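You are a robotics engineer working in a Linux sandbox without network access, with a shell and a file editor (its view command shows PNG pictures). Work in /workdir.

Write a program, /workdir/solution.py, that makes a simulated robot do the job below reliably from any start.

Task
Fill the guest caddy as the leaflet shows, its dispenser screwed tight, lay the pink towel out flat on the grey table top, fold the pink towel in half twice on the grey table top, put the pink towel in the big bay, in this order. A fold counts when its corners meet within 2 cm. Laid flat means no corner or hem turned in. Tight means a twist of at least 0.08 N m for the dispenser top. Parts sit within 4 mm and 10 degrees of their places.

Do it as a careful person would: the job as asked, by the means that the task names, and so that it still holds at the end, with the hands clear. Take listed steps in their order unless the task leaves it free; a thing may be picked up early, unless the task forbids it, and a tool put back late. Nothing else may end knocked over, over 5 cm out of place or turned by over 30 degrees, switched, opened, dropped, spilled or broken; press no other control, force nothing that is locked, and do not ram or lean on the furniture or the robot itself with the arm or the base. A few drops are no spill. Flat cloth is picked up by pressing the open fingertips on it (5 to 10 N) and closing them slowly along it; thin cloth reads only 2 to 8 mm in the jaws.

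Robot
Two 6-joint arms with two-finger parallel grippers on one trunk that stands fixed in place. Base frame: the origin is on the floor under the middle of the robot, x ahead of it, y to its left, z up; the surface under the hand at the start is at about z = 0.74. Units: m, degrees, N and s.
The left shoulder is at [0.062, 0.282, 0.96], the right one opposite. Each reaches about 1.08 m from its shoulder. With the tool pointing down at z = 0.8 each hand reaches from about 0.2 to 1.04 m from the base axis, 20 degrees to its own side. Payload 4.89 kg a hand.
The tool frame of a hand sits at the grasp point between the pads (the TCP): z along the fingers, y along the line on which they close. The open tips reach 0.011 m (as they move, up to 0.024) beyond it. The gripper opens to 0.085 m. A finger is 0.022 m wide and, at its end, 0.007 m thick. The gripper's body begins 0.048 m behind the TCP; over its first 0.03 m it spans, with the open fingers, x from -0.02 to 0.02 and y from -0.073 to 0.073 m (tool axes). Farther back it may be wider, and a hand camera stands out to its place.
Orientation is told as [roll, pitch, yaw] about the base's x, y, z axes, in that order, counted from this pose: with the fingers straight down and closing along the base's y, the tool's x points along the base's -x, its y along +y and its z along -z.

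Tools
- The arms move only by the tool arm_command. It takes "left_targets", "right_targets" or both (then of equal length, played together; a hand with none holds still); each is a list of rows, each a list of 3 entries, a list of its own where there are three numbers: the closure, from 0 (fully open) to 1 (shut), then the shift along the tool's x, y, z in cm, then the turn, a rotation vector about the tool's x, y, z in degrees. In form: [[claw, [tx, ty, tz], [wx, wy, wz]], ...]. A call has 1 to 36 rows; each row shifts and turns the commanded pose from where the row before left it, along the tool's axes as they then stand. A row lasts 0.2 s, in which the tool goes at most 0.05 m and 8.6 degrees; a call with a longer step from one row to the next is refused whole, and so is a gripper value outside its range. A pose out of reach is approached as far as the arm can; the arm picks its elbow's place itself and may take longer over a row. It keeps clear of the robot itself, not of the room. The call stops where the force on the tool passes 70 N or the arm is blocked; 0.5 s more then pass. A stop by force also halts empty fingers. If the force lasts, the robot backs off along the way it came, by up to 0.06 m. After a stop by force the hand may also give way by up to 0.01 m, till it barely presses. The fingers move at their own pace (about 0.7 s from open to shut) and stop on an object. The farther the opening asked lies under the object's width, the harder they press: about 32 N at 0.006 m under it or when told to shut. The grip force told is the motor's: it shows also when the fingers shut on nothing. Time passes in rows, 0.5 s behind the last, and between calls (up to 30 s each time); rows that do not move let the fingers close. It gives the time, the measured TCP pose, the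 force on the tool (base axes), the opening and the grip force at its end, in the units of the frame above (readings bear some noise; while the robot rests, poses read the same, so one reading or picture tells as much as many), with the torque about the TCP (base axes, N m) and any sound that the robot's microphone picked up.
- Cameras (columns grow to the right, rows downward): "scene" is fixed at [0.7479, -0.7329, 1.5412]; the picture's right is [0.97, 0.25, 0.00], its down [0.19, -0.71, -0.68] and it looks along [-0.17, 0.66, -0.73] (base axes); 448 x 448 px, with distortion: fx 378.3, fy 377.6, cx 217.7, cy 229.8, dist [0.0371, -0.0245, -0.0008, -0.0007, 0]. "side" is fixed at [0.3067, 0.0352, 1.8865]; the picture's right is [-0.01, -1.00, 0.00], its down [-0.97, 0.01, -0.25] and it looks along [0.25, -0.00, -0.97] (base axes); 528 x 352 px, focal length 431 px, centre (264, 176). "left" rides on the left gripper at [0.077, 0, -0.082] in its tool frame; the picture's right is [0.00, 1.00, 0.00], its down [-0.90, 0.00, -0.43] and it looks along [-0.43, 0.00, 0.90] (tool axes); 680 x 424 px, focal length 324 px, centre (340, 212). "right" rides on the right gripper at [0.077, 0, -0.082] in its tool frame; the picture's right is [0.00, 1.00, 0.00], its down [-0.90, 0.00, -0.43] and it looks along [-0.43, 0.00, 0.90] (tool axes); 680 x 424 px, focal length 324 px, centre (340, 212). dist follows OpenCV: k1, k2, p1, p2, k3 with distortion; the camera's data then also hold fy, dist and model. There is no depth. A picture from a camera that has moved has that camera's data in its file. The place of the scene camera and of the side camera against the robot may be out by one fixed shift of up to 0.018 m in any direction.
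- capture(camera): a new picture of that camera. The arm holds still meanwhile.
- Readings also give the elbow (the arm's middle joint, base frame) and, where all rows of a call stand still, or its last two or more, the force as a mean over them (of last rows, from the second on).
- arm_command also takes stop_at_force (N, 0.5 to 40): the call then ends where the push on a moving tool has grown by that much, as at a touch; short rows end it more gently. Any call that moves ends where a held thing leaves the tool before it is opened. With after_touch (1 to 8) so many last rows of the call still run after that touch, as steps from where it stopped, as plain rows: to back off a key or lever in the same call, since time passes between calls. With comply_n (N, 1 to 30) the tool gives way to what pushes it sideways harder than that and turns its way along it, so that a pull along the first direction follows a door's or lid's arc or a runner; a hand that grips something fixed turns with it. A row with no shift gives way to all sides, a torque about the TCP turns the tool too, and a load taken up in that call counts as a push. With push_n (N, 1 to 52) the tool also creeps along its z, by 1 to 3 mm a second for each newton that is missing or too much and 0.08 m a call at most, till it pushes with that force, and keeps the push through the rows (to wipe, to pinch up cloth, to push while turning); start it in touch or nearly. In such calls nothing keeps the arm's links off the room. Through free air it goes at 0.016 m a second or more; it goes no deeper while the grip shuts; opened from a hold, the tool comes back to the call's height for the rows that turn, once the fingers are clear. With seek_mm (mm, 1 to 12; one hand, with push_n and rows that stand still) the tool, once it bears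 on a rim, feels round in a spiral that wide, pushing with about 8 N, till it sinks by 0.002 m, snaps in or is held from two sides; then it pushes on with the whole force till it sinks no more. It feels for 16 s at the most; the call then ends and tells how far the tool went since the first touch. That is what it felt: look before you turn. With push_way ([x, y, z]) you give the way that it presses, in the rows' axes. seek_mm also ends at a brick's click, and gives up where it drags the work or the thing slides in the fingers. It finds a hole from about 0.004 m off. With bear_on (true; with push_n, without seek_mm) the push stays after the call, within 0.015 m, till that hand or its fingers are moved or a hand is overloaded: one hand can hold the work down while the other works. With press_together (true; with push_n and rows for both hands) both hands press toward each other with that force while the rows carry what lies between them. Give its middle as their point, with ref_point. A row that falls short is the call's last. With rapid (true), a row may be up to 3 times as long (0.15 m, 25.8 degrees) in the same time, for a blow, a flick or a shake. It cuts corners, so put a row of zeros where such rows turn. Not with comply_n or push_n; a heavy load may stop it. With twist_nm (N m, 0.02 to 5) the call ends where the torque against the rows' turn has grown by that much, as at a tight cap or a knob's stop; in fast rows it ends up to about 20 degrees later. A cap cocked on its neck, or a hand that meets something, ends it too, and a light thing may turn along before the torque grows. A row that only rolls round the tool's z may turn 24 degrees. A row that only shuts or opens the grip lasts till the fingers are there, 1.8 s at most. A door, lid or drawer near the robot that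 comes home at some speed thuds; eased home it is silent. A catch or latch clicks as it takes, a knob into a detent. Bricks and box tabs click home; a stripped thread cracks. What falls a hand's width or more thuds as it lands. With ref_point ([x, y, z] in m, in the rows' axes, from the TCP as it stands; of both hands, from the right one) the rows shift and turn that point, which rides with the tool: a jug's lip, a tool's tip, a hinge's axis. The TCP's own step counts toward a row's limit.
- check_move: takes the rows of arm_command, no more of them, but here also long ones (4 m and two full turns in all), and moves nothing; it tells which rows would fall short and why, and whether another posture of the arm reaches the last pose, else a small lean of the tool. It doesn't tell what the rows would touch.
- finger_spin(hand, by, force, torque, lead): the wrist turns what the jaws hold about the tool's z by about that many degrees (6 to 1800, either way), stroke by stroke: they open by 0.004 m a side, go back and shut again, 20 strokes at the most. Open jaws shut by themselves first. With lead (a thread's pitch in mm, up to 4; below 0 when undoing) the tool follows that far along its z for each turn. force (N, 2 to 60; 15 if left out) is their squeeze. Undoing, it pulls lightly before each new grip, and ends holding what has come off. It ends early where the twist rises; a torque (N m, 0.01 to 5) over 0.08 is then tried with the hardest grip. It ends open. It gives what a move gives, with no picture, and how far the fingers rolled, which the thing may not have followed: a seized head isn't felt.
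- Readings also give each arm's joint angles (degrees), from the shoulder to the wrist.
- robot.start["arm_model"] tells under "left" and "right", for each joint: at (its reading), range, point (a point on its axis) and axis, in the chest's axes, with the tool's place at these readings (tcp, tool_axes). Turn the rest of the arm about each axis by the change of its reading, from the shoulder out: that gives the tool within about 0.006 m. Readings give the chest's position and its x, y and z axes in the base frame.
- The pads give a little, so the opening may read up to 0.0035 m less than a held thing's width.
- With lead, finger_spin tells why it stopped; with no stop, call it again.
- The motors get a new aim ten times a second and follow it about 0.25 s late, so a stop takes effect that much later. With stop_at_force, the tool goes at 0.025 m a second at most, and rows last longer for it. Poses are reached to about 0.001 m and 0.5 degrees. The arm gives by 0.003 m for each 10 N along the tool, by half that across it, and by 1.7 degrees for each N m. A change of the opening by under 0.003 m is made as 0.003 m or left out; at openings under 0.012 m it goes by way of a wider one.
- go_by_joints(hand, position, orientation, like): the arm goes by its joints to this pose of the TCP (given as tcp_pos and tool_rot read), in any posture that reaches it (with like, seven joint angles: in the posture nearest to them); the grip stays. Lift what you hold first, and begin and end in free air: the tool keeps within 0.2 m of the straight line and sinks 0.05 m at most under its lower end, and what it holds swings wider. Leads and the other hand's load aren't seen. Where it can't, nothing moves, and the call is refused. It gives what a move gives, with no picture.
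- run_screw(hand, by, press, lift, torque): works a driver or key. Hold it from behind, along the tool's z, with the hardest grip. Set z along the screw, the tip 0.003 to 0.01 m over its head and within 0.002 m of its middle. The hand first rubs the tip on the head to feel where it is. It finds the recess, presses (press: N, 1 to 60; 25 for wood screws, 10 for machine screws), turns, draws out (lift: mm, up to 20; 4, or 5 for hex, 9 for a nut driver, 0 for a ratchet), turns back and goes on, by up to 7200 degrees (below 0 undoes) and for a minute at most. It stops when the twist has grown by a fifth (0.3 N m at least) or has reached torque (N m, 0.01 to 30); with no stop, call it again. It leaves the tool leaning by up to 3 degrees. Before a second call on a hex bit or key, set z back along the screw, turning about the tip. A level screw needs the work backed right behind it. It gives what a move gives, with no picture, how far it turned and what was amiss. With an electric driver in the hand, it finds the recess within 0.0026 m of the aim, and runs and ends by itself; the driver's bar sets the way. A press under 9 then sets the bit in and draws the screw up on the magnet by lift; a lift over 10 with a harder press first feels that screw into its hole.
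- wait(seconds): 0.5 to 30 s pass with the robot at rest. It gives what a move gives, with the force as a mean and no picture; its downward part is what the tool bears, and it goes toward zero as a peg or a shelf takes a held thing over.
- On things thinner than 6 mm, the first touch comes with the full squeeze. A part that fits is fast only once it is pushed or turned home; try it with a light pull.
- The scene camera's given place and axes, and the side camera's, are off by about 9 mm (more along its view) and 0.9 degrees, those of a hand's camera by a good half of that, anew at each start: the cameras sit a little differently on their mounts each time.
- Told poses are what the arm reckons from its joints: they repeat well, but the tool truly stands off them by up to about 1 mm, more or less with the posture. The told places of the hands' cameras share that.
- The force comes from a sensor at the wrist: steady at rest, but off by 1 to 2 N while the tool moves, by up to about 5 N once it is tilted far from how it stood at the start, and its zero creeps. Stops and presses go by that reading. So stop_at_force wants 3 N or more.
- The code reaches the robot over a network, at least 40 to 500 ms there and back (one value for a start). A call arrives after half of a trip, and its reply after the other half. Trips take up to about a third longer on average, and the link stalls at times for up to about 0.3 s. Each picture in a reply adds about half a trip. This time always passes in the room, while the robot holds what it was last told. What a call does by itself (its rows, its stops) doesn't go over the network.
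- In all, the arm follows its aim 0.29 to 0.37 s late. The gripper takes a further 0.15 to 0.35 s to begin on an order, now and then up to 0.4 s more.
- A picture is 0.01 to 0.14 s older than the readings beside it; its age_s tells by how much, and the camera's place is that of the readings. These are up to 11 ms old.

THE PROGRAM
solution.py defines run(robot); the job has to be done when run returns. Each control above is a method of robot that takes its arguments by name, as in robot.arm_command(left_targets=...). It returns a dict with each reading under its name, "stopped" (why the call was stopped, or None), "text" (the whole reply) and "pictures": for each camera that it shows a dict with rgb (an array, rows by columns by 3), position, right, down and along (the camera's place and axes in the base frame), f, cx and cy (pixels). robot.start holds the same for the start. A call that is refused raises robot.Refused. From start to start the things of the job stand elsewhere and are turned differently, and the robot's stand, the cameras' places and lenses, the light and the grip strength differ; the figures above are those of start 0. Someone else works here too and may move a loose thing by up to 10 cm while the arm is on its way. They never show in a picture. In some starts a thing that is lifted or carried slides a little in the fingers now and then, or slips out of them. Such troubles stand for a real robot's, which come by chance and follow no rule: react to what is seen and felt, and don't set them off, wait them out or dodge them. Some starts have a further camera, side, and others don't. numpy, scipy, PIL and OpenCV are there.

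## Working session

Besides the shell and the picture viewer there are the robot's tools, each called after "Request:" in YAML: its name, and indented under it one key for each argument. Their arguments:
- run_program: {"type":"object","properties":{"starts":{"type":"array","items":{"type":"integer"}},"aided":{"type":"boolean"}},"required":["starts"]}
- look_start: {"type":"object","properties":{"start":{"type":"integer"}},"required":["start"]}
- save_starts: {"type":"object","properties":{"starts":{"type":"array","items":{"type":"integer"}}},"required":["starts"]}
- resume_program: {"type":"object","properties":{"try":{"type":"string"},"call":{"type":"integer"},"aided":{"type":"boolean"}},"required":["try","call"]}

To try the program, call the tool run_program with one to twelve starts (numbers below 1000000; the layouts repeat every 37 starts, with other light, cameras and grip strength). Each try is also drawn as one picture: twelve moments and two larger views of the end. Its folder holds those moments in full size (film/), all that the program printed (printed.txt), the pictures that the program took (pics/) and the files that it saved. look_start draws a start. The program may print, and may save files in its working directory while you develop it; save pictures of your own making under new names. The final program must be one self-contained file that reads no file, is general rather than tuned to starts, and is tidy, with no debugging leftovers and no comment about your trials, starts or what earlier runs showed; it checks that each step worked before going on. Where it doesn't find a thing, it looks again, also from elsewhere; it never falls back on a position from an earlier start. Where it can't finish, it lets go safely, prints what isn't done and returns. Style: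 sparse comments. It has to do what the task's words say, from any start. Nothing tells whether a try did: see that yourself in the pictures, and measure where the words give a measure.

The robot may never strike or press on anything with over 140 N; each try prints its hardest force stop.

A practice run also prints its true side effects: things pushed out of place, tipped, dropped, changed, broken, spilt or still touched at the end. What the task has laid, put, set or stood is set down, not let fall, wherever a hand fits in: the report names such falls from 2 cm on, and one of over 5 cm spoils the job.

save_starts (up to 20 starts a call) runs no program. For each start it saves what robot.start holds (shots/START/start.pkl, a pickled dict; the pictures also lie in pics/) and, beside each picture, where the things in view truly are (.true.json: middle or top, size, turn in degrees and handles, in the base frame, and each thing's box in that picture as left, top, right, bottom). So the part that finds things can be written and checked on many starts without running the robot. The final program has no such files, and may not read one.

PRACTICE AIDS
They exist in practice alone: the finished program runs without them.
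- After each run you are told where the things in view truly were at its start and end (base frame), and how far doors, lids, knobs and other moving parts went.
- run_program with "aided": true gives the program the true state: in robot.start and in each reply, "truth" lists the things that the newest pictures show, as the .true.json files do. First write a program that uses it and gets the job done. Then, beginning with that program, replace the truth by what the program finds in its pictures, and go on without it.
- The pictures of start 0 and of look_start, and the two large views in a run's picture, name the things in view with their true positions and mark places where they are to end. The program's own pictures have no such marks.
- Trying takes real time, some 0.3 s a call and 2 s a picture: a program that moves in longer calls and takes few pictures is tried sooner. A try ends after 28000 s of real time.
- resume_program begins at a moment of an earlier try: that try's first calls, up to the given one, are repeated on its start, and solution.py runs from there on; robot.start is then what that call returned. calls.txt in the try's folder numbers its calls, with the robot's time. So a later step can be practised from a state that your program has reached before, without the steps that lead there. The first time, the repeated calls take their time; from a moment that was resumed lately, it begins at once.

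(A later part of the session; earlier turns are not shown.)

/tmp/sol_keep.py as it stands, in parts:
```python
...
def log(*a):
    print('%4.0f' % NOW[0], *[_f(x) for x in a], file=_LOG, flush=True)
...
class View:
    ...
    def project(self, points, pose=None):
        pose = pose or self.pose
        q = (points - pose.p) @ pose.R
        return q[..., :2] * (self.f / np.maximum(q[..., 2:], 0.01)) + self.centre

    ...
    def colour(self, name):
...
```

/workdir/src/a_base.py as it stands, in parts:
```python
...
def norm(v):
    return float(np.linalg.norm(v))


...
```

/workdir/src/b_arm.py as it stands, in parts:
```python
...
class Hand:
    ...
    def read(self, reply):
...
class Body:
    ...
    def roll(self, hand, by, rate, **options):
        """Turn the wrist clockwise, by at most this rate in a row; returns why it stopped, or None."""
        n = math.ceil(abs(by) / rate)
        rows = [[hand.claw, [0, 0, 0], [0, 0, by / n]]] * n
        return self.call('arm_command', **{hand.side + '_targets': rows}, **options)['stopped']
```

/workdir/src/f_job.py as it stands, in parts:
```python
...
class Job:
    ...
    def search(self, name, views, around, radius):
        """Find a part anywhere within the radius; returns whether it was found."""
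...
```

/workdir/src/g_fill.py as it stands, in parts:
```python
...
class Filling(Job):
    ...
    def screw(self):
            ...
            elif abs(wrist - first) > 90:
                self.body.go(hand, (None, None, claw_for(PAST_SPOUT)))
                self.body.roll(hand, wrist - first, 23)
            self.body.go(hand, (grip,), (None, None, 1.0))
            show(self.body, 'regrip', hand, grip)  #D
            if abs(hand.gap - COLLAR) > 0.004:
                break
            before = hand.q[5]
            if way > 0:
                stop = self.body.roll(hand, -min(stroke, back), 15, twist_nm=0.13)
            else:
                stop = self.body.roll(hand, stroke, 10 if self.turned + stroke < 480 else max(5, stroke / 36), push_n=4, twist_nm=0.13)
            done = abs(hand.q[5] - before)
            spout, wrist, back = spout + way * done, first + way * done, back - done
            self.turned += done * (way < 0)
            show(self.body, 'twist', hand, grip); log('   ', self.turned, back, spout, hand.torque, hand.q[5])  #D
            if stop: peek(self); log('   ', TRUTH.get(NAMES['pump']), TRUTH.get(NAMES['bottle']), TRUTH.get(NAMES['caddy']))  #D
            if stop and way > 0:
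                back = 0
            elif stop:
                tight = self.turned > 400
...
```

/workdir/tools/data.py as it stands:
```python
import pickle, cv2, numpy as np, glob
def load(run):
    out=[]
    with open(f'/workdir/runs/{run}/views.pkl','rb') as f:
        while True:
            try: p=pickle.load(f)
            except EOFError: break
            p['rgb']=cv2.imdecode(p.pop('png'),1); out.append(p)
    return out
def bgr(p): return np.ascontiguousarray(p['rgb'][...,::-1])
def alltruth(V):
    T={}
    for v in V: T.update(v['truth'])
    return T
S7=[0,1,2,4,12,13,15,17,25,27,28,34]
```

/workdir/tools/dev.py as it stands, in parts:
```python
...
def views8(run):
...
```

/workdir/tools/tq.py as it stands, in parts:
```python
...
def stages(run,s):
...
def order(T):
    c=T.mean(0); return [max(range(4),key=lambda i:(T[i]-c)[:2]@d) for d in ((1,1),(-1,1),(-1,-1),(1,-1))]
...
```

```bash
cd /workdir; python - <<'E'
def sub(f,a,b):
    s=open(f).read(); assert s.count(a)==1,(f,a,s.count(a)); open(f,'w').write(s.replace(a,b))
sub('src/g_fill.py',"""            if way > 0:
                stop = self.body.roll(hand, -min(stroke, back), 15, twist_nm=0.13)
            else:
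                stop = self.body.roll(hand, stroke, 10 if self.turned + stroke < 480 else max(5, stroke / 36), push_n=4, twist_nm=0.13)
""","""            rate = 10 if way > 0 or self.turned + stroke < 480 else max(5, stroke / 36)
            stop = self.body.roll(hand, -min(stroke, back) if way > 0 else stroke, rate, push_n=4, twist_nm=0.13)
""")
E
python tools/tq3.py 028 0 3 5 14 15 16 21 27 33; python tools/tq3.py 027 17 54 91 128 165 202 16 53 90 33 70 107
```

```text
0    [('t0/r60', 't0/r60'), ('t0/r45', 't0/r45'), ('t22/r0', 't22/r0')] recess ['0.022', '0.029', '0.022'] thin 0
     f1 hang  -5  -5 laid   9   4 rel (-7,8) (-8,4) bottom moved -8 -5
       gaps [8.9, 8.9]    hang  -1  -3 -26  res (-12,  7) (  7,  0) (-13,  8) sum  32 adj 21 max 21
       gaps [12.7, 10.1]  hang -11   2 -21  res (-19, 10) (  8, -7) ( -8,  0) sum  35 adj 21 max 31
       gaps [11.3, 12.7]  hang  -2   0 -23  res (-10,  6) (  5, -6) (-12,  6) sum  27 adj 20 max 20
       gaps [13.9, 12.5]  hang   9   0 -22  res ( 18, -8) (  9, -5) ( -2,  3) sum  -7 adj 22 max 22
3    [] recess [] thin 0
5    [('t0/r60', 't0/r60'), ('t0/r60', 't0/r60'), ('t22/r0', 't22/r0')] recess ['0.019'] thin 0
     f1 hang  -3 -14 laid   8   0 rel (-6,7) (-5,0) bottom moved -3 -6
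       gaps [9.6, 8.8]    hang   1  -1 -38  res ( -9,  0) (  6, -7) (-23, 10) sum  38 adj 33 max 33
       gaps [10.4, 12.5]  hang  26  -1 -36  res ( 18,-19) (  3, -5) (-25, 10) sum  10 adj 51 max 51
14   [('t0/r60', 't0/r60'), ('t0/r60', 't0/r60')] recess ['0.023', '0.009'] thin 0
     f1 hang  -5   0 laid   4   9 rel (3,4) (1,9) bottom moved -9 -7
       gaps [8.4, 8.4]    hang  -4  -1 -23  res (-15,  9) (  6, -4) ( -8,  6) sum  29 adj 17 max 24
       gaps [9.9, 12.7]   hang   7  -1 -18  res (  0, -2) (  3, -3) (-11,  7) sum  14 adj 17 max 17
       gaps [16.8, 14.0]  hang   4  -2 -19  res ( -4,  4) ( 11, -6) (  6, -1) sum   9 adj 12 max 18
15   [('t0/r78', 't0/r66'), ('t0/r45', 't0/r45'), ('t22/r0', 't22/r0')] recess ['0.035', '0.057', '0.002'] thin 0
     f1 hang  -7  -4 laid   5   4 rel (-5,6) (-7,4) bottom moved -6 -3
       gaps [7.5, 8.1]    hang  -8   0 -21  res (-17, 11) (  6, -5) (-12,  8) sum  35 adj 22 max 28
       gaps [9.3, 11.1]   hang   7   2 -22  res ( -2,  2) (  8, -5) ( -8,  5) sum  18 adj 18 max 18
       gaps [12.3, 11.1]  hang  35   8 -12  res ( 27,-11) ( 17, -5) (  1,  1) sum -11 adj 29 max 29
       gaps [13.2, 12.9]  hang  39   7 -16  res ( 31,-12) ( 18, -5) (  7,  1) sum -20 adj 33 max 33
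16   [('t0/r78', 't0/r66'), ('t0/r45', 't0/r45'), ('t0/r45', 't0/r45')] recess [] thin 1
     f1 hang -15  -5 laid   0   6 rel (5,0) (4,6) bottom moved -4 -8
       gaps [9.5, 9.1]    hang -21 -37 -64  res (-36, 15) (-33, 14) (-52, 23) sum  55 adj 39 max 56
21   [('t0/r78', 't0/r66'), ('t0/r45', 't0/r45')] recess ['0.020', '0.012'] thin 0
     f1 hang -14  -6 laid   0   5 rel (0,0) (-3,2) bottom moved -7 -13
       gaps [10.3, 9.2]   hang  -2  -2 -23  res (-12,  4) (  4, -1) (-13,  5) sum  29 adj 18 max 18
       gaps [17.3, 14.7]  hang   3  -9 -29  res ( -5, -1) (  4,  6) ( -9, 13) sum  18 adj 14 max 15
       gaps [17.3, 13.1]  hang   3   2 -16  res ( -3,  5) ( 12,  2) ( 12,  5) sum   3 adj 15 max 15
27   [('t0/r78', 't0/r66')] recess [] thin 0
     f1 hang  -3 -56 laid 356 401 rel (-32,6) (-31,-42) bottom moved 313 359
33   [('t0/r78', 't0/r66'), ('t0/r60', 't0/r60')] recess [] thin 0
     f1 hang  -6 -20 laid   7 -11 rel (-9,5) (-10,-9) bottom moved -6 -8
       gaps [7.7, 8.4]    hang  -3  -4 -37  res (-14,  2) (  7, -8) (-20,  7) sum  41 adj 30 max 30
17   [('t0/r60', 't0/r60'), ('t0/r68', 't0/r68'), ('t22/r0', 't22/r0')] recess ['0.022', '0.032'] thin 0
     f1 hang  -8  -5 laid   4   7 rel (2,5) (1,6) bottom moved -8 -4
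       gaps [8.0, 8.8]    hang  -1  -5 -27  res (-16,  7) (  3, -4) (-11,  8) sum  30 adj 18 max 21
       gaps [13.2, 12.0]  hang -14  -1 -22  res (-26, 12) (  3, -4) (-13,  7) sum  42 adj 28 max 33
       gaps [17.2, 12.8]  hang -18  -3 -26  res (-24, 16) (  2, -8) (-11,  1) sum  37 adj 28 max 35
54   [('t0/r60', 't0/r60'), ('t0/r68', 't0/r68'), ('t0/r68', 't0/r68')] recess ['0.007'] thin 2
     f1 hang -13  -3 laid  -5   5 rel (4,-5) (3,5) bottom moved 0 0
       gaps [8.9, 7.9]    hang  18  -7 -63  res (  6, -6) (  2,-10) (-48,  6) sum  44 adj 55 max 55
       gaps [16.8, 10.1]  hang  12  -5 -64  res (  4,  0) (  3,-18) (-53,  5) sum  52 adj 60 max 60
91   [] recess [] thin 0
128  [('t0/r45', 't0/r45'), ('t0/r68', 't0/r68'), ('t22/r0', 't22/r0')] recess ['0.018', '0.011'] thin 0
     f1 hang  -2   0 laid  11   6 rel (-4,11) (-7,7) bottom moved 0 0
       gaps [9.7, 9.7]    hang   0  -3 -46  res ( -8,  9) (  6, -5) (-34, 13) sum  48 adj 43 max 43
       gaps [13.6, 10.8]  hang   1   0 -30  res ( -5,  7) (  3,-13) (-22,  1) sum  30 adj 28 max 28
       gaps [10.8, 12.0]  hang  35  -4 -37  res ( 32, -8) (  5,-24) (-18,-14) sum  -9 adj 50 max 50
165  [('t0/r60', 't0/r60'), ('t0/r60', 't0/r60'), ('t22/r0', 't22/r0')] recess ['0.023', '0.015'] thin 0
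     f1 hang  -8  -3 laid   8   7 rel (1,8) (1,7) bottom moved -6 -5
       gaps [8.7, 8.1]    hang   0   0 -22  res (-16,  8) (  6, -4) ( -7,  8) sum  29 adj 17 max 25
       gaps [12.0, 11.5]  hang   8  -3 -22  res ( -6, 10) (  1, -4) (-12, 11) sum  19 adj 19 max 19
       gaps [13.7, 12.0]  hang   7  -4 -26  res ( -4,  5) (  1, -4) (-12,  4) sum  17 adj 15 max 15
202  [('t0/r60', 't0/r60'), ('t0/r60', 't0/r60')] recess [] thin 1
     f1 hang -13  -1 laid   4   7 rel (2,4) (0,7) bottom moved 0 0
16   [('t0/r60', 't0/r60'), ('t0/r68', 't0/r68'), ('t22/r0', 't22/r0')] recess ['0.020', '0.014'] thin 0
     f1 hang  -1  -3 laid   8   5 rel (-3,8) (-4,4) bottom moved -1 -10
       gaps [9.1, 8.0]    hang   1  -2 -27  res (-11,  4) (  5, -5) (-14,  6) sum  30 adj 21 max 21
       gaps [12.2, 13.3]  hang   4  -4 -26  res ( -7,  2) (  3, -2) (-16,  6) sum  26 adj 20 max 20
       gaps [9.5, 14.8]   hang  17 -13 -38  res ( 22,-14) ( -2,  2) (-20,  8) sum  -4 adj 47 max 47
53   [('t0/r60', 't0/r60'), ('t0/r68', 't0/r68')] recess [] thin 0
     f1 hang  -5  -4 laid   6   3 rel (2,7) (0,3) bottom moved 0 0
       gaps [7.4, 8.2]    hang -21 -41 -65  res (-31, 17) (-36, 13) (-52, 15) sum  47 adj 38 max 54
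90   [('t0/r45', 't0/r45'), ('t0/r68', 't0/r68'), ('t22/r0', 't22/r0')] recess ['0.022', '0.008'] thin 0
     f1 hang  -2  -4 laid  12   6 rel (-3,11) (-5,6) bottom moved -6 -10
       gaps [8.8, 9.2]    hang   0  -3 -26  res (-12,  6) (  5, -7) (-12,  5) sum  29 adj 20 max 21
       gaps [10.5, 9.5]   hang  14   1 -22  res ( -1, -1) (  5,-10) (-12,  0) sum  18 adj 19 max 19
       gaps [15.3, 11.9]  hang   6  -1 -22  res ( -1,  6) (  8,-11) ( -6, -7) sum  15 adj 14 max 19
33   [('t0/r45', 't0/r45'), ('t0/r68', 't0/r68'), ('t22/r0', 't22/r0')] recess ['0.019', '0.022'] thin 0
     f1 hang  -2 -10 laid  11   3 rel (-7,11) (-9,3) bottom moved 0 0
       gaps [8.9, 7.9]    hang   0  -5 -31  res (-10,  5) (  6, -6) (-18,  7) sum  34 adj 27 max 27
       gaps [11.3, 9.1]   hang  28  -4 -30  res ( 20,-12) (  2, -6) (-18,  4) sum   0 adj 41 max 41
       gaps [13.2, 14.9]  hang  42  -6 -36  res ( 38,-27) (  2, -5) (-18,  4) sum -18 adj 64 max 64
70   [('t0/r60', 't0/r60'), ('t0/r60', 't0/r60'), ('t22/r0', 't22/r0')] recess ['0.021', '0.008'] thin 0
     f1 hang  -6  -3 laid   6   5 rel (-3,6) (-6,5) bottom moved -6 -7
       gaps [8.4, 9.2]    hang  -4  -7 -40  res (-13,  8) (  4,  1) (-25, 13) sum  42 adj 31 max 31
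       gaps [12.8, 14.4]  hang   9  -5 -37  res (  0,  2) ( -7,  5) (-29, 16) sum  22 adj 32 max 33
       gaps [11.2, 17.2]  hang  10 -21 -61  res (  8, -7) (-18,  9) (-43, 18) sum  17 adj 56 max 56
107  [('t0/r60', 't0/r60'), ('t0/r60', 't0/r60'), ('t22/r0', 't22/r0')] recess ['0.018', '0.004'] thin 0
     f1 hang  -4  -2 laid   5   8 rel (2,6) (-1,8) bottom moved 0 0
       gaps [8.2, 9.0]    hang  -1 -31 -45  res (-13, 10) (-23, 13) (-27, 14) sum  17 adj 26 max 30
       gaps [13.3, 9.0]   hang  20 -30 -36  res ( 12, -2) (-23, 13) (-22, 13) sum -13 adj 37 max 38
       gaps [11.3, 14.8]  hang  39 -31 -36  res ( 36,-14) (-26, 16) (-26, 15) sum -36 adj 68 max 68
```

```bash
cd /workdir; cat tools/tq.py; cat tools/pinches.py | head -40; ls runs | cut -c1-3 | uniq -c | tail -18; grep -n -A22 "^ *[0-9]* pair" runs/028_start5/log.txt | sed -n 24,50p | cut -c1-200
```

```text
import sys,re,numpy as np
# per-stage analysis of folds
def stages(run,s):
    L=open(f'/workdir/runs/{run}_start{s}/log.txt').read().split('\n')
    k=[i for i,l in enumerate(L) if 'FLAT' in l]
    if not k: return []
    out=[]; T=None; cur=None
    for l in L[k[0]-1:]:
        m=re.search(r'  (T\w*) (\[\[.*?\]\])',l)
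        if m:
            X=np.array(eval(m[2]))*1000; X[:,2]-=740
            if m[1]=='T':
                T=X
                if cur is not None and len(cur['peek'])>=2 and 'after' not in cur: cur['after']=X
            elif cur is not None: cur['peek'].append(X)
        if ' pair ' in l: cur=dict(before=T,at={},peek=[],gap={},carry=[]); out.append(cur)
        m=re.search(r'  at (\w) (\S+)',l)
        if m and cur is not None: cur['at'][m[1]]=np.array(eval(m[2]))
        m=re.search(r'pinch \S+ \S+ (\w) .*gap (\S+)',l)
        if m and cur is not None: cur['gap'][m[1]]=float(m[2])
        m=re.search(r'carry (\w) .*gap (\S+)',l)
        if m and cur is not None: cur['carry'].append(float(m[2]))
    return out
def order(T):
    c=T.mean(0); return [max(range(4),key=lambda i:(T[i]-c)[:2]@d) for d in ((1,1),(-1,1),(-1,-1),(1,-1))]
if __name__=='__main__':
  for s in sys.argv[2:]:
    S=stages(sys.argv[1],s)
    if not S or 'after' not in S[0]: continue
    a=S[0]; fl,nl,nr,fr=order(a['before']); T=a['before']; txt=[]
    for name,(p,q) in (('far',(fl,fr)),('near',(nl,nr))):
        mid=(T[p]+T[q])/2; d=(T[p]-T[q])[:2]; n=np.linalg.norm(d)
        at=min(a['at'].items(),key=lambda x:np.linalg.norm((x[1]-mid)[:2])) if a['at'] else ('?',mid)
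        H=a['peek'][0]; A=a['after']
        txt.append('%s len %d %s off %5.1f hang %3d res (%3d,%3d)'%(name,n,at[0],(at[1]-mid)[:2]@d/n,H[q,2]-H[p,2],*(A[p]-A[q])[:2]))
    print(s.ljust(4),' | '.join(txt))
import sys,re,glob
for f in sorted(glob.glob(f'/workdir/runs/{sys.argv[1]}_*/log.txt')):
    L=open(f).read().split('\n'); out=[]
    for l in L:
        m=re.search(r'pinch ([lr]) off \[\s*(\S+)\s+(\S+)\s+(\S+?)\s*\].* gap (\S+)',l)
        if m: out.append(m[1]+':'+(m[5] if float(m[4])<50 else 'air'))
        m=re.search(r'(diagonal|edge length) (\S+)',l)
        if m: out.append('(%s %s)'%(m[1][0],m[2]))
        if 'FAILED' in l: out.append('X')
    print(f.split('/')[-2][4:],re.findall(r"'(?:edge|open)': ([\d.]+)",L[0]),' '.join(out))
     12 013
      1 014
      1 015
      1 016
      1 017
      1 018
      1 019
     12 020
     12 021
     12 022
     12 023
     12 024
     12 025
     12 026
     12 027
     12 028
      1 029
      1 030
278- 556 carry l off [ 0.1 -0.1  0.8] yaw -97 F [0.8,0.8,-0.1] gap 9.1 
279- 556 carry r off [ 0.3 -0.6 -0.1] yaw 90 F [0.0,3.4,1.9] gap 7.5 
280- 556   Tp [[0.752,0.03,0.768],[0.74,0.037,0.767],[0.731,0.037,0.766],[0.771,0.041,0.805]] 0.110 0.903 sides [0.014,0.009,0.056,0.043]
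281- 561 carry l off [ 1.2 -0.   3.9] yaw -90 F [2.9,0.4,7.9] gap 8.1 
282- 561 carry r off [2.1 0.8 2.9] yaw 90 F [2.5,0.8,8.0] gap 6.8 
283- 561   Tp [[0.658,0.032,0.752],[0.651,0.038,0.749],[0.642,0.038,0.743],[0.625,0.048,0.763]] 0.240 0.777 sides [0.01,0.011,0.028,0.038]
284- 571 pic 56 r
285- 571   T [[0.668,0.028,0.752],[0.662,0.035,0.749],[0.653,0.035,0.743],[0.639,0.045,0.761]] 0.270 0.771 sides [0.01,0.011,0.025,0.035]
286- 571   O [0.588,-0.058] -1.7 [0.156,0.22] area 0.287 whole  [0.51,-0.162]:1.3 [0.655,-0.169]:0.9 [0.669,0.029]:2.1 [0.513,0.044]:0.7
287- 575 pic 57 l
288- 575   T [[0.668,0.028,0.752],[0.662,0.035,0.749],[0.653,0.035,0.743],[0.639,0.045,0.761]] 0.270 0.771 sides [0.01,0.011,0.025,0.035]
289- 575   O [0.578,-0.107] -2.7 [0.171,0.302] area 0.374 cut  [0.65,-0.263]:1.1
290- 575 recess 0.019
291- 580 pic 58 l
292: 580 pair 0.544 0.044 True -92/-0/t22/r0 88/0/t22/r0
293- 593 pinch 65 c-1 l off [ 31.7  -1.8 -11.4] yaw -92 F [-2.2,-3.0,10.5] gap 11.2 
294- 593   at l [573.2,23.1,748.5]
295- 593 pinch 65 c-1 r off [ 32.4  -0.1 -11.3] yaw 88 F [-1.0,3.1,13.1] gap 14.0 
296- 593   at r [569.2,-138.8,748.7]
297- 594 carry l off [ 0.1  1.4 -5.2] yaw -92 F [0.4,0.4,-1.0] gap 10.4 
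298- 594 carry r off [-0.4 -0.8 -4.9] yaw 88 F [-0.1,0.2,-0.5] gap 12.5 
299- 597 carry l off [ 0.6 -0.3  0.5] yaw -90 F [-0.3,0.2,-1.5] gap 10.4 
300- 597 carry r off [ 0.8 -0.5 -0.4] yaw 90 F [0.3,-0.3,-0.5] gap 12.5 
301- 597   Tp [[0.719,0.016,0.77],[0.71,0.021,0.769],[0.697,0.001,0.743],[0.73,0.03,0.805]] 0.090 0.908 sides [0.01,0.035,0.076,0.039]
302- 602 carry l off [-0.6 -0.2  1.1] yaw -90 F [1.4,0.6,1.0] gap 10.4 
303- 602 carry r off [-0.1  0.1  0.5] yaw 90 F [1.2,0.6,0.9] gap 12.0 
304- 602   Tp [[0.642,0.019,0.754],[0.639,0.024,0.749],[0.658,0.006,0.743],[0.613,0.034,0.76]] 0.210 0.796 sides [0.008,0.027,0.056,0.033]
```

```bash
cd /workdir; cat > tools/tq4.py <<'E'
import sys; sys.path.insert(0,'/workdir/tools')
from tq import *
import glob
rows=[]
for run in sys.argv[1:]:
  for d in sorted(glob.glob(f'/workdir/runs/{run}_start*')):
    s=d.split('start')[1]
    L=open(d+'/log.txt').read()
    S=stages(run,s)
    if len(S)<2 or 'after' not in S[0]: continue
    fl,nl,nr,fr=order(S[0]['before']); L1,L2,L3,L4=nl,nr,fr,fl
    m=re.search(r"'f2': \{'open': ([\d.]+), 'bias': ([-\d.]+)",L)
    for k,a in enumerate(S[1:]):
        B=a['before']
        if np.linalg.norm(B[L1]-B[L4])<200 or np.linalg.norm(B[L1]-B[L2])>40 or 'l' not in a['at']: continue
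        p=max(a['at'].values(),key=lambda q:q[1])
        def off(i,j):
            d=(B[j]-B[i])[:2]; n=np.linalg.norm(d); return (p-(B[i]+B[j])/2)[:2]@d/n, (p-(B[i]+B[j])/2)[:2]@np.array([-d[1],d[0]])/n
        t,ty=off(L1,L4); b,by=off(L2,L3)
        if a['peek']:
            H=a['peek'][0]; h=[H[L2,2]-H[i,2] for i in (L1,L3,L4)]
        else: h=[0,0,0]
        rows.append((t,'%s %-4s %s try%d top %5.1f bot %5.1f in %3.0f %3.0f gap %-12s carry %-12s'%(run,s,m and m[1],k,t,b,ty,by,list(a['gap'].values()),a['carry'][:2])+(' top L1-L4 %3d  bot L2-L3 %3d sum %3d'%(h[0]-h[2],-h[1],h[1]-h[0]-h[2]) if a['peek'] else ' thin')))
for r in sorted(rows): print(r[1])
E
python tools/tq4.py 022 023 024 025 026 027 028
```

```text
024 33   0.05 try0 top -26.6 bot  -4.5 in -36 -41 gap [4.8, 8.4]   carry [4.1, 7.7]   top L1-L4 -69  bot L2-L3   0 sum  79
025 165  0.05 try0 top   2.5 bot  -0.1 in -28 -24 gap [7.6, 8.1]   carry [7.6, 8.1]   top L1-L4   1  bot L2-L3  -3 sum  28
028 14   0.05 try0 top   2.6 bot   4.2 in -32 -25 gap [9.2, 9.7]   carry [8.4, 8.4]   top L1-L4  19  bot L2-L3   1 sum  26
026 202  0.05 try0 top   2.7 bot  -3.7 in -28 -14 gap [7.6, 8.4]   carry [6.4, 8.0]   top L1-L4  -1  bot L2-L3  -2 sum  49
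026 128  0.05 try0 top   3.3 bot  -1.8 in -28 -15 gap [7.6, 8.7]   carry [6.0, 8.7]   top L1-L4   3  bot L2-L3  -2 sum  53
027 165  0.05 try0 top   3.5 bot   4.6 in -30 -23 gap [9.2, 8.4]   carry [8.7, 8.1]   top L1-L4  22  bot L2-L3   0 sum  22
024 17   0.05 try0 top   3.5 bot   9.4 in -22 -26 gap [9.2, 10.1]  carry [8.4, 9.2]   top L1-L4  20  bot L2-L3  28 sum  26
028 5    0.05 try0 top   3.7 bot  -1.0 in -33 -29 gap [12.7, 8.8]  carry [9.6, 8.8]   top L1-L4  39  bot L2-L3   1 sum  36
026 17   0.05 try0 top   3.7 bot   3.9 in -29 -17 gap [10.1, 8.4]  carry [9.7, 8.0]   top L1-L4  -5  bot L2-L3  -3 sum  22
028 15   0.05 try0 top   3.8 bot  -1.9 in -37 -32 gap [8.1, 9.3]   carry [7.5, 8.1]   top L1-L4  13  bot L2-L3   0 sum  29
028 21   0.05 try0 top   3.9 bot   2.2 in -33 -32 gap [12.0, 9.9]  carry [10.3, 9.2]  top L1-L4  21  bot L2-L3   2 sum  23
025 202  0.05 try0 top   4.2 bot  -1.8 in -27 -17 gap [8.8, 8.8]   carry [7.6, 8.4]   top L1-L4   6  bot L2-L3  -2 sum  32
027 202  0.05 try0 top   4.2 bot   4.9 in -30 -24 gap [4.8, 10.4]  carry [4.4, 9.2]   thin
025 70   0.05 try0 top   4.3 bot   5.2 in -28 -18 gap [8.0, 9.6]   carry [7.6, 9.2]   top L1-L4  -2  bot L2-L3   0 sum  26
027 54   0.05 try0 top   4.3 bot   6.7 in -31 -31 gap [7.9, 5.3]   carry [6.0, 4.8]   thin
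028 16   0.05 try0 top   4.4 bot   8.3 in -30 -27 gap [8.4, 8.4]   carry [6.5, 8.4]   thin
026 165  0.05 try0 top   4.5 bot   6.4 in -28 -13 gap [10.1, 7.6]  carry [8.7, 6.7]   top L1-L4   6  bot L2-L3   4 sum  18
026 54   0.05 try0 top   4.6 bot  -1.1 in -26 -15 gap [6.5, 8.4]   carry [4.3, 7.9]   top L1-L4  -3  bot L2-L3   0 sum  57
025 17   0.05 try0 top   4.7 bot   0.7 in -29 -18 gap [10.7, 8.8]  carry [9.2, 8.4]   top L1-L4   3  bot L2-L3   0 sum  25
025 91   0.05 try0 top   4.8 bot   4.7 in -27 -19 gap [8.3, 8.3]   carry [8.3, 8.3]   top L1-L4   0  bot L2-L3  -4 sum  18
025 107  0.05 try0 top   4.9 bot   6.4 in -26 -16 gap [8.6, 8.2]   carry [7.4, 7.4]   top L1-L4   2  bot L2-L3   3 sum  23
027 17   0.05 try0 top   5.0 bot   6.4 in -30 -25 gap [8.4, 10.5]  carry [8.0, 8.8]   top L1-L4  26  bot L2-L3   5 sum  23
025 90   0.05 try0 top   5.3 bot   1.2 in -28 -20 gap [10.5, 8.8]  carry [8.8, 8.5]   top L1-L4  -2  bot L2-L3  -4 sum  18
027 16   0.05 try0 top   5.4 bot   2.7 in -33 -27 gap [9.9, 8.7]   carry [9.1, 8.0]   top L1-L4  28  bot L2-L3   2 sum  24
025 16   0.05 try0 top   5.4 bot   2.3 in -28 -14 gap [10.6, 8.4]  carry [9.1, 8.4]   top L1-L4  11  bot L2-L3  -1 sum  32
025 54   0.05 try0 top   5.5 bot   1.2 in -28 -18 gap [8.4, 8.4]   carry [7.7, 7.9]   top L1-L4   8  bot L2-L3  -3 sum  29
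027 90   0.05 try0 top   5.6 bot   2.0 in -30 -22 gap [10.9, 12.2] carry [8.8, 9.2]   top L1-L4  26  bot L2-L3   3 sum  23
027 70   0.05 try0 top   5.8 bot   1.4 in -30 -25 gap [10.8, 9.6]  carry [8.4, 9.2]   top L1-L4  36  bot L2-L3   7 sum  37
026 16   0.05 try0 top   5.9 bot   2.1 in -28 -19 gap [9.5, 8.4]   carry [8.7, 8.4]   top L1-L4   7  bot L2-L3  -3 sum  28
024 90   0.05 try0 top   6.0 bot   8.1 in -11 -28 gap [7.1, 9.2]   carry [6.8, 8.8]   top L1-L4  18  bot L2-L3  30 sum  38
025 128  0.05 try0 top   6.0 bot  -0.2 in -29 -18 gap [44.9, 54.5] carry []           thin
027 54   0.05 try1 top   6.1 bot   6.1 in -34 -33 gap [7.2, 7.9]   carry [4.8, 6.5]   thin
025 33   0.05 try0 top   6.1 bot   3.9 in -27 -18 gap [10.3, 7.9]  carry [9.1, 7.9]   top L1-L4  -2  bot L2-L3  -1 sum  21
028 17   0.05 try0 top   6.3 bot   2.8 in -18 -31 gap [10.5, 7.6]  carry [9.2, 7.1]   top L1-L4  24  bot L2-L3   1 sum  25
027 128  0.05 try0 top   6.4 bot   1.1 in -34 -25 gap [13.6, 13.1] carry [9.7, 9.7]   top L1-L4  46  bot L2-L3   3 sum  43
026 90   0.05 try0 top   6.7 bot   0.7 in -27 -16 gap [10.9, 8.8]  carry [9.2, 8.5]   top L1-L4  10  bot L2-L3  -1 sum  25
028 0    0.05 try0 top   7.0 bot  -0.1 in -32 -26 gap [10.1, 13.7] carry [8.9, 8.9]   top L1-L4  25  bot L2-L3   3 sum  24
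027 107  0.05 try0 top   7.0 bot   7.3 in -30 -23 gap [8.6, 10.1]  carry [8.2, 9.0]   top L1-L4  44  bot L2-L3  31 sum  15
026 70   0.05 try0 top   7.2 bot   0.9 in -28 -19 gap [12.4, 11.6] carry [10.0, 8.8]  top L1-L4   4  bot L2-L3  -5 sum  21
027 33   0.05 try0 top   7.7 bot   0.6 in -30 -23 gap [11.3, 7.9]  carry [8.9, 7.9]   top L1-L4  31  bot L2-L3   5 sum  26
026 107  0.05 try0 top   7.9 bot   7.8 in -26 -18 gap [10.5, 8.2]  carry [9.4, 8.2]   top L1-L4   5  bot L2-L3  -2 sum  25
024 165  0.05 try0 top   7.9 bot   5.8 in -26 -17 gap [10.1, 11.2] carry [9.2, 8.1]   top L1-L4   6  bot L2-L3   5 sum  19
027 53   0.05 try0 top   7.9 bot   9.4 in -32 -27 gap [8.2, 8.2]   carry [7.4, 8.2]   top L1-L4  44  bot L2-L3  41 sum  45
028 16   0.05 try1 top   8.2 bot  11.4 in -34 -32 gap [9.9, 10.3]  carry [9.5, 9.1]   top L1-L4  43  bot L2-L3  37 sum  48
026 33   0.05 try0 top   8.3 bot   8.3 in -26 -17 gap [6.7, 8.9]   carry [4.8, 7.7]   top L1-L4   6  bot L2-L3   2 sum  58
026 53   0.05 try0 top   9.1 bot   8.0 in -27 -16 gap [10.1, 9.0]  carry [9.4, 8.6]   top L1-L4  11  bot L2-L3   3 sum  28
024 54   0.05 try0 top  10.6 bot  -1.6 in -32 -30 gap [8.4, 7.9]   carry [8.4, 5.5]   top L1-L4   8  bot L2-L3  -6 sum  28
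024 16   0.06 try0 top  11.5 bot   0.6 in -30 -29 gap [10.6, 11.0] carry [10.3, 10.6] top L1-L4  16  bot L2-L3   0 sum  30
027 54   0.05 try2 top  15.0 bot   5.4 in -36 -32 gap [10.8, 8.9]  carry [8.9, 7.9]   top L1-L4  81  bot L2-L3   7 sum  38
024 91   0.06 try0 top  15.2 bot   0.1 in -40 -38 gap [8.9, 8.9]   carry [8.3, 8.9]   top L1-L4  17  bot L2-L3  -2 sum  25
024 53   0.06 try0 top  28.9 bot   8.4 in -24 -30 gap [8.6, 10.1]  carry [8.6, 10.1]  top L1-L4  56  bot L2-L3   3 sum  29
028 33   0.05 try0 top  79.0 bot  72.6 in -62 -60 gap [4.1, 8.4]   carry [7.7, 8.4]   top L1-L4  34  bot L2-L3   4 sum  36
```

```bash
cd /workdir/tools; python t6.py 028 | cut -c1-110; cat t7.py
```

```text
start0 58 tab el 16 Terr [1. 1.] est 21 true 22 max 22 edge med 0.0030 ['0.042', '0.206']
start0 61 tab el 15 Terr [-1.  1.] est 33 true 17 max 32 edge med 0.0024 ['0.041', '0.190', '0.033']
start0 64 tab el 16 Terr [-0.  1.] est 23 true 21 max 21 edge med 0.0027 ['0.034', '0.203']
start0 66 bay el 16 Terr [-4.  2.] est 29 true 23 max 23 edge med 0.0043 ['0.121', '0.045', '0.055']
start0 67 bay el 10 Terr [-3.  1.] est 27 true 23 max 23 edge med 0.0040 ['0.011', '0.145', '0.156', '0.203']
start0 68 bay el 20 Terr [-1.  0.] est 32 true 23 max 23 edge med 0.0042 ['0.151', '0.128', '0.202']
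start14 57 tab el 17 Terr [ 1. -0.] est 18 true 17 max 25 edge med 0.0034 ['0.007', '0.051', '0.193']
start14 60 tab el 18 Terr [-0.  0.] est 18 true 17 max 17 edge med 0.0042 ['0.059', '0.220']
start14 62 bay el 21 Terr [-2.  2.] est 16 true 11 max 18 edge med 0.0047 ['0.009', '0.092', '0.068']
start14 63 bay el 8 Terr [6. 0.] est 18 true 11 max 18 edge med 0.0045 ['0.181']
start14 64 bay el 22 Terr [-1.  1.] est 14 true 11 max 18 edge med 0.0042 ['0.103', '0.323']
start15 60 tab el 16 Terr [-1.  1.] est 22 true 22 max 28 edge med 0.0035 ['0.091', '0.175']
start15 63 tab el 17 Terr [-1.  0.] est 19 true 19 max 19 edge med 0.0030 ['0.118', '0.161']
start15 66 tab el 16 Terr [-1. -1.] est 25 true 29 max 29 edge med 0.0038 ['0.082', '0.206']
start15 68 bay el 17 Terr [-1. -1.] est 33 true 27 max 33 edge med 0.0053 ['0.095', '0.028', '0.052', '0.072']
start15 69 bay el 8 Terr [-0.  0.] est 27 true 27 max 33 edge med 0.0053 ['0.126', '0.111', '0.262']
start15 70 bay el 20 Terr [ 1. -0.] est 33 true 27 max 33 edge med 0.0054 ['0.078', '0.113', '0.237']
start17 71 tab el 17 Terr [1. 1.] est 18 true 20 max 21 edge med 0.0037 ['0.059', '0.190']
start17 73 bay el 19 Terr [1. 2.] est 19 true 19 max 19 edge med 0.0047 ['0.150', '0.020', '0.110']
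start17 74 bay el 9 Terr [-1.  2.] est 24 true 19 max 19 edge med 0.0051 ['0.164', '0.340']
start17 75 bay el 21 Terr [-1.  2.] est 21 true 19 max 19 edge med 0.0037 ['0.114', '0.198']
start21 56 tab el 17 Terr [ 0. -1.] est 18 true 18 max 18 edge med 0.0036 ['0.098', '0.132', '0.049']
start21 59 tab el 17 Terr [-0. -1.] est 17 true 16 max 16 edge med 0.0037 ['0.148', '0.108', '0.033']
start21 61 bay el 20 Terr [3. 0.] est 9 true 3 max 15 edge med 0.0041 ['0.018', '0.039', '0.057']
start21 62 bay el 9 Terr [ 0. -1.] est 1 true 3 max 15 edge med 0.0039 ['0.193', '0.196']
start21 63 bay el 22 Terr [ 6. -2.] est 9 true 3 max 15 edge med 0.0035 ['0.332']
start5 58 tab el 16 Terr [-1.  0.] est 35 true 34 max 34 edge med 0.0036 ['0.051', '0.009', '0.235', '0.046']
0.002814525562389836 0.003982567521486185
from dev import *
import glob as _g
ims=[]
for run,tag in (('026_start16',18),('026_start165',19),('026_start107',17),('027_start17',19),('028_start0',68),('028_start17',74),('028_start15',None),('028_start15',62)):
    Vs=views8(run); v=[v for v in Vs if v.tag==tag or tag is None and abs(v.raw['time']-583)<1.5][0]
    c=np.array(v.raw['truth']['pink towel']['own_corners']); m=c.mean(0); u=v.project(m); r=90
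    a=cv2.getRectSubPix(bgr(v.raw),(2*r,2*r),(float(u[0]),float(u[1]))); b=cv2.getRectSubPix(np.uint8(v.colour('pink')*255),(2*r,2*r),(float(u[0]),float(u[1])))
    ims.append(np.vstack([a,cv2.cvtColor(b,cv2.COLOR_GRAY2BGR)]))
cv2.imwrite('v/a.png',cv2.resize(np.hstack(ims),None,fx=1.35,fy=1.35))
```

```bash
cd /workdir/tools; cat > t7.py <<'E'
from dev import *
ims=[]
for run,tag in (('028_start0',66),('028_start0',67),('028_start0',68),('028_start17',74),('028_start14',63),('028_start21',62)):
    Vs=views8(run); v=[v for v in Vs if v.tag==tag][0]
    c=np.array(v.raw['truth']['pink towel']['own_corners']); m=c.mean(0); u=v.project(m); r=60; s=2.7
    g=lambda im:cv2.resize(cv2.getRectSubPix(im,(2*r,2*r),(float(u[0]),float(u[1]))),None,fx=s,fy=s,interpolation=cv2.INTER_CUBIC)
    G=lambda x:cv2.cvtColor(g(np.uint8(np.clip(x,0,1)*255)),cv2.COLOR_GRAY2BGR)
    a=g(bgr(v.raw))
    for p in c: cv2.circle(a,tuple(((v.project(p)-u+r)*s).astype(int)),2,(255,0,0),-1)
    ch=cv2.GaussianBlur(v.chroma,(0,0),1.0); sat,hue=cv2.cartToPolar(ch[...,0],ch[...,1],angleInDegrees=True); hue=(hue+180)%360-180
    ims.append(np.vstack([a,G(v.colour('pink')),G((hue+45)/45),G(sat/0.8)]))
cv2.imwrite('v/a.png',np.hstack(ims))
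E
python t7.py
```

```text
(no output)
```

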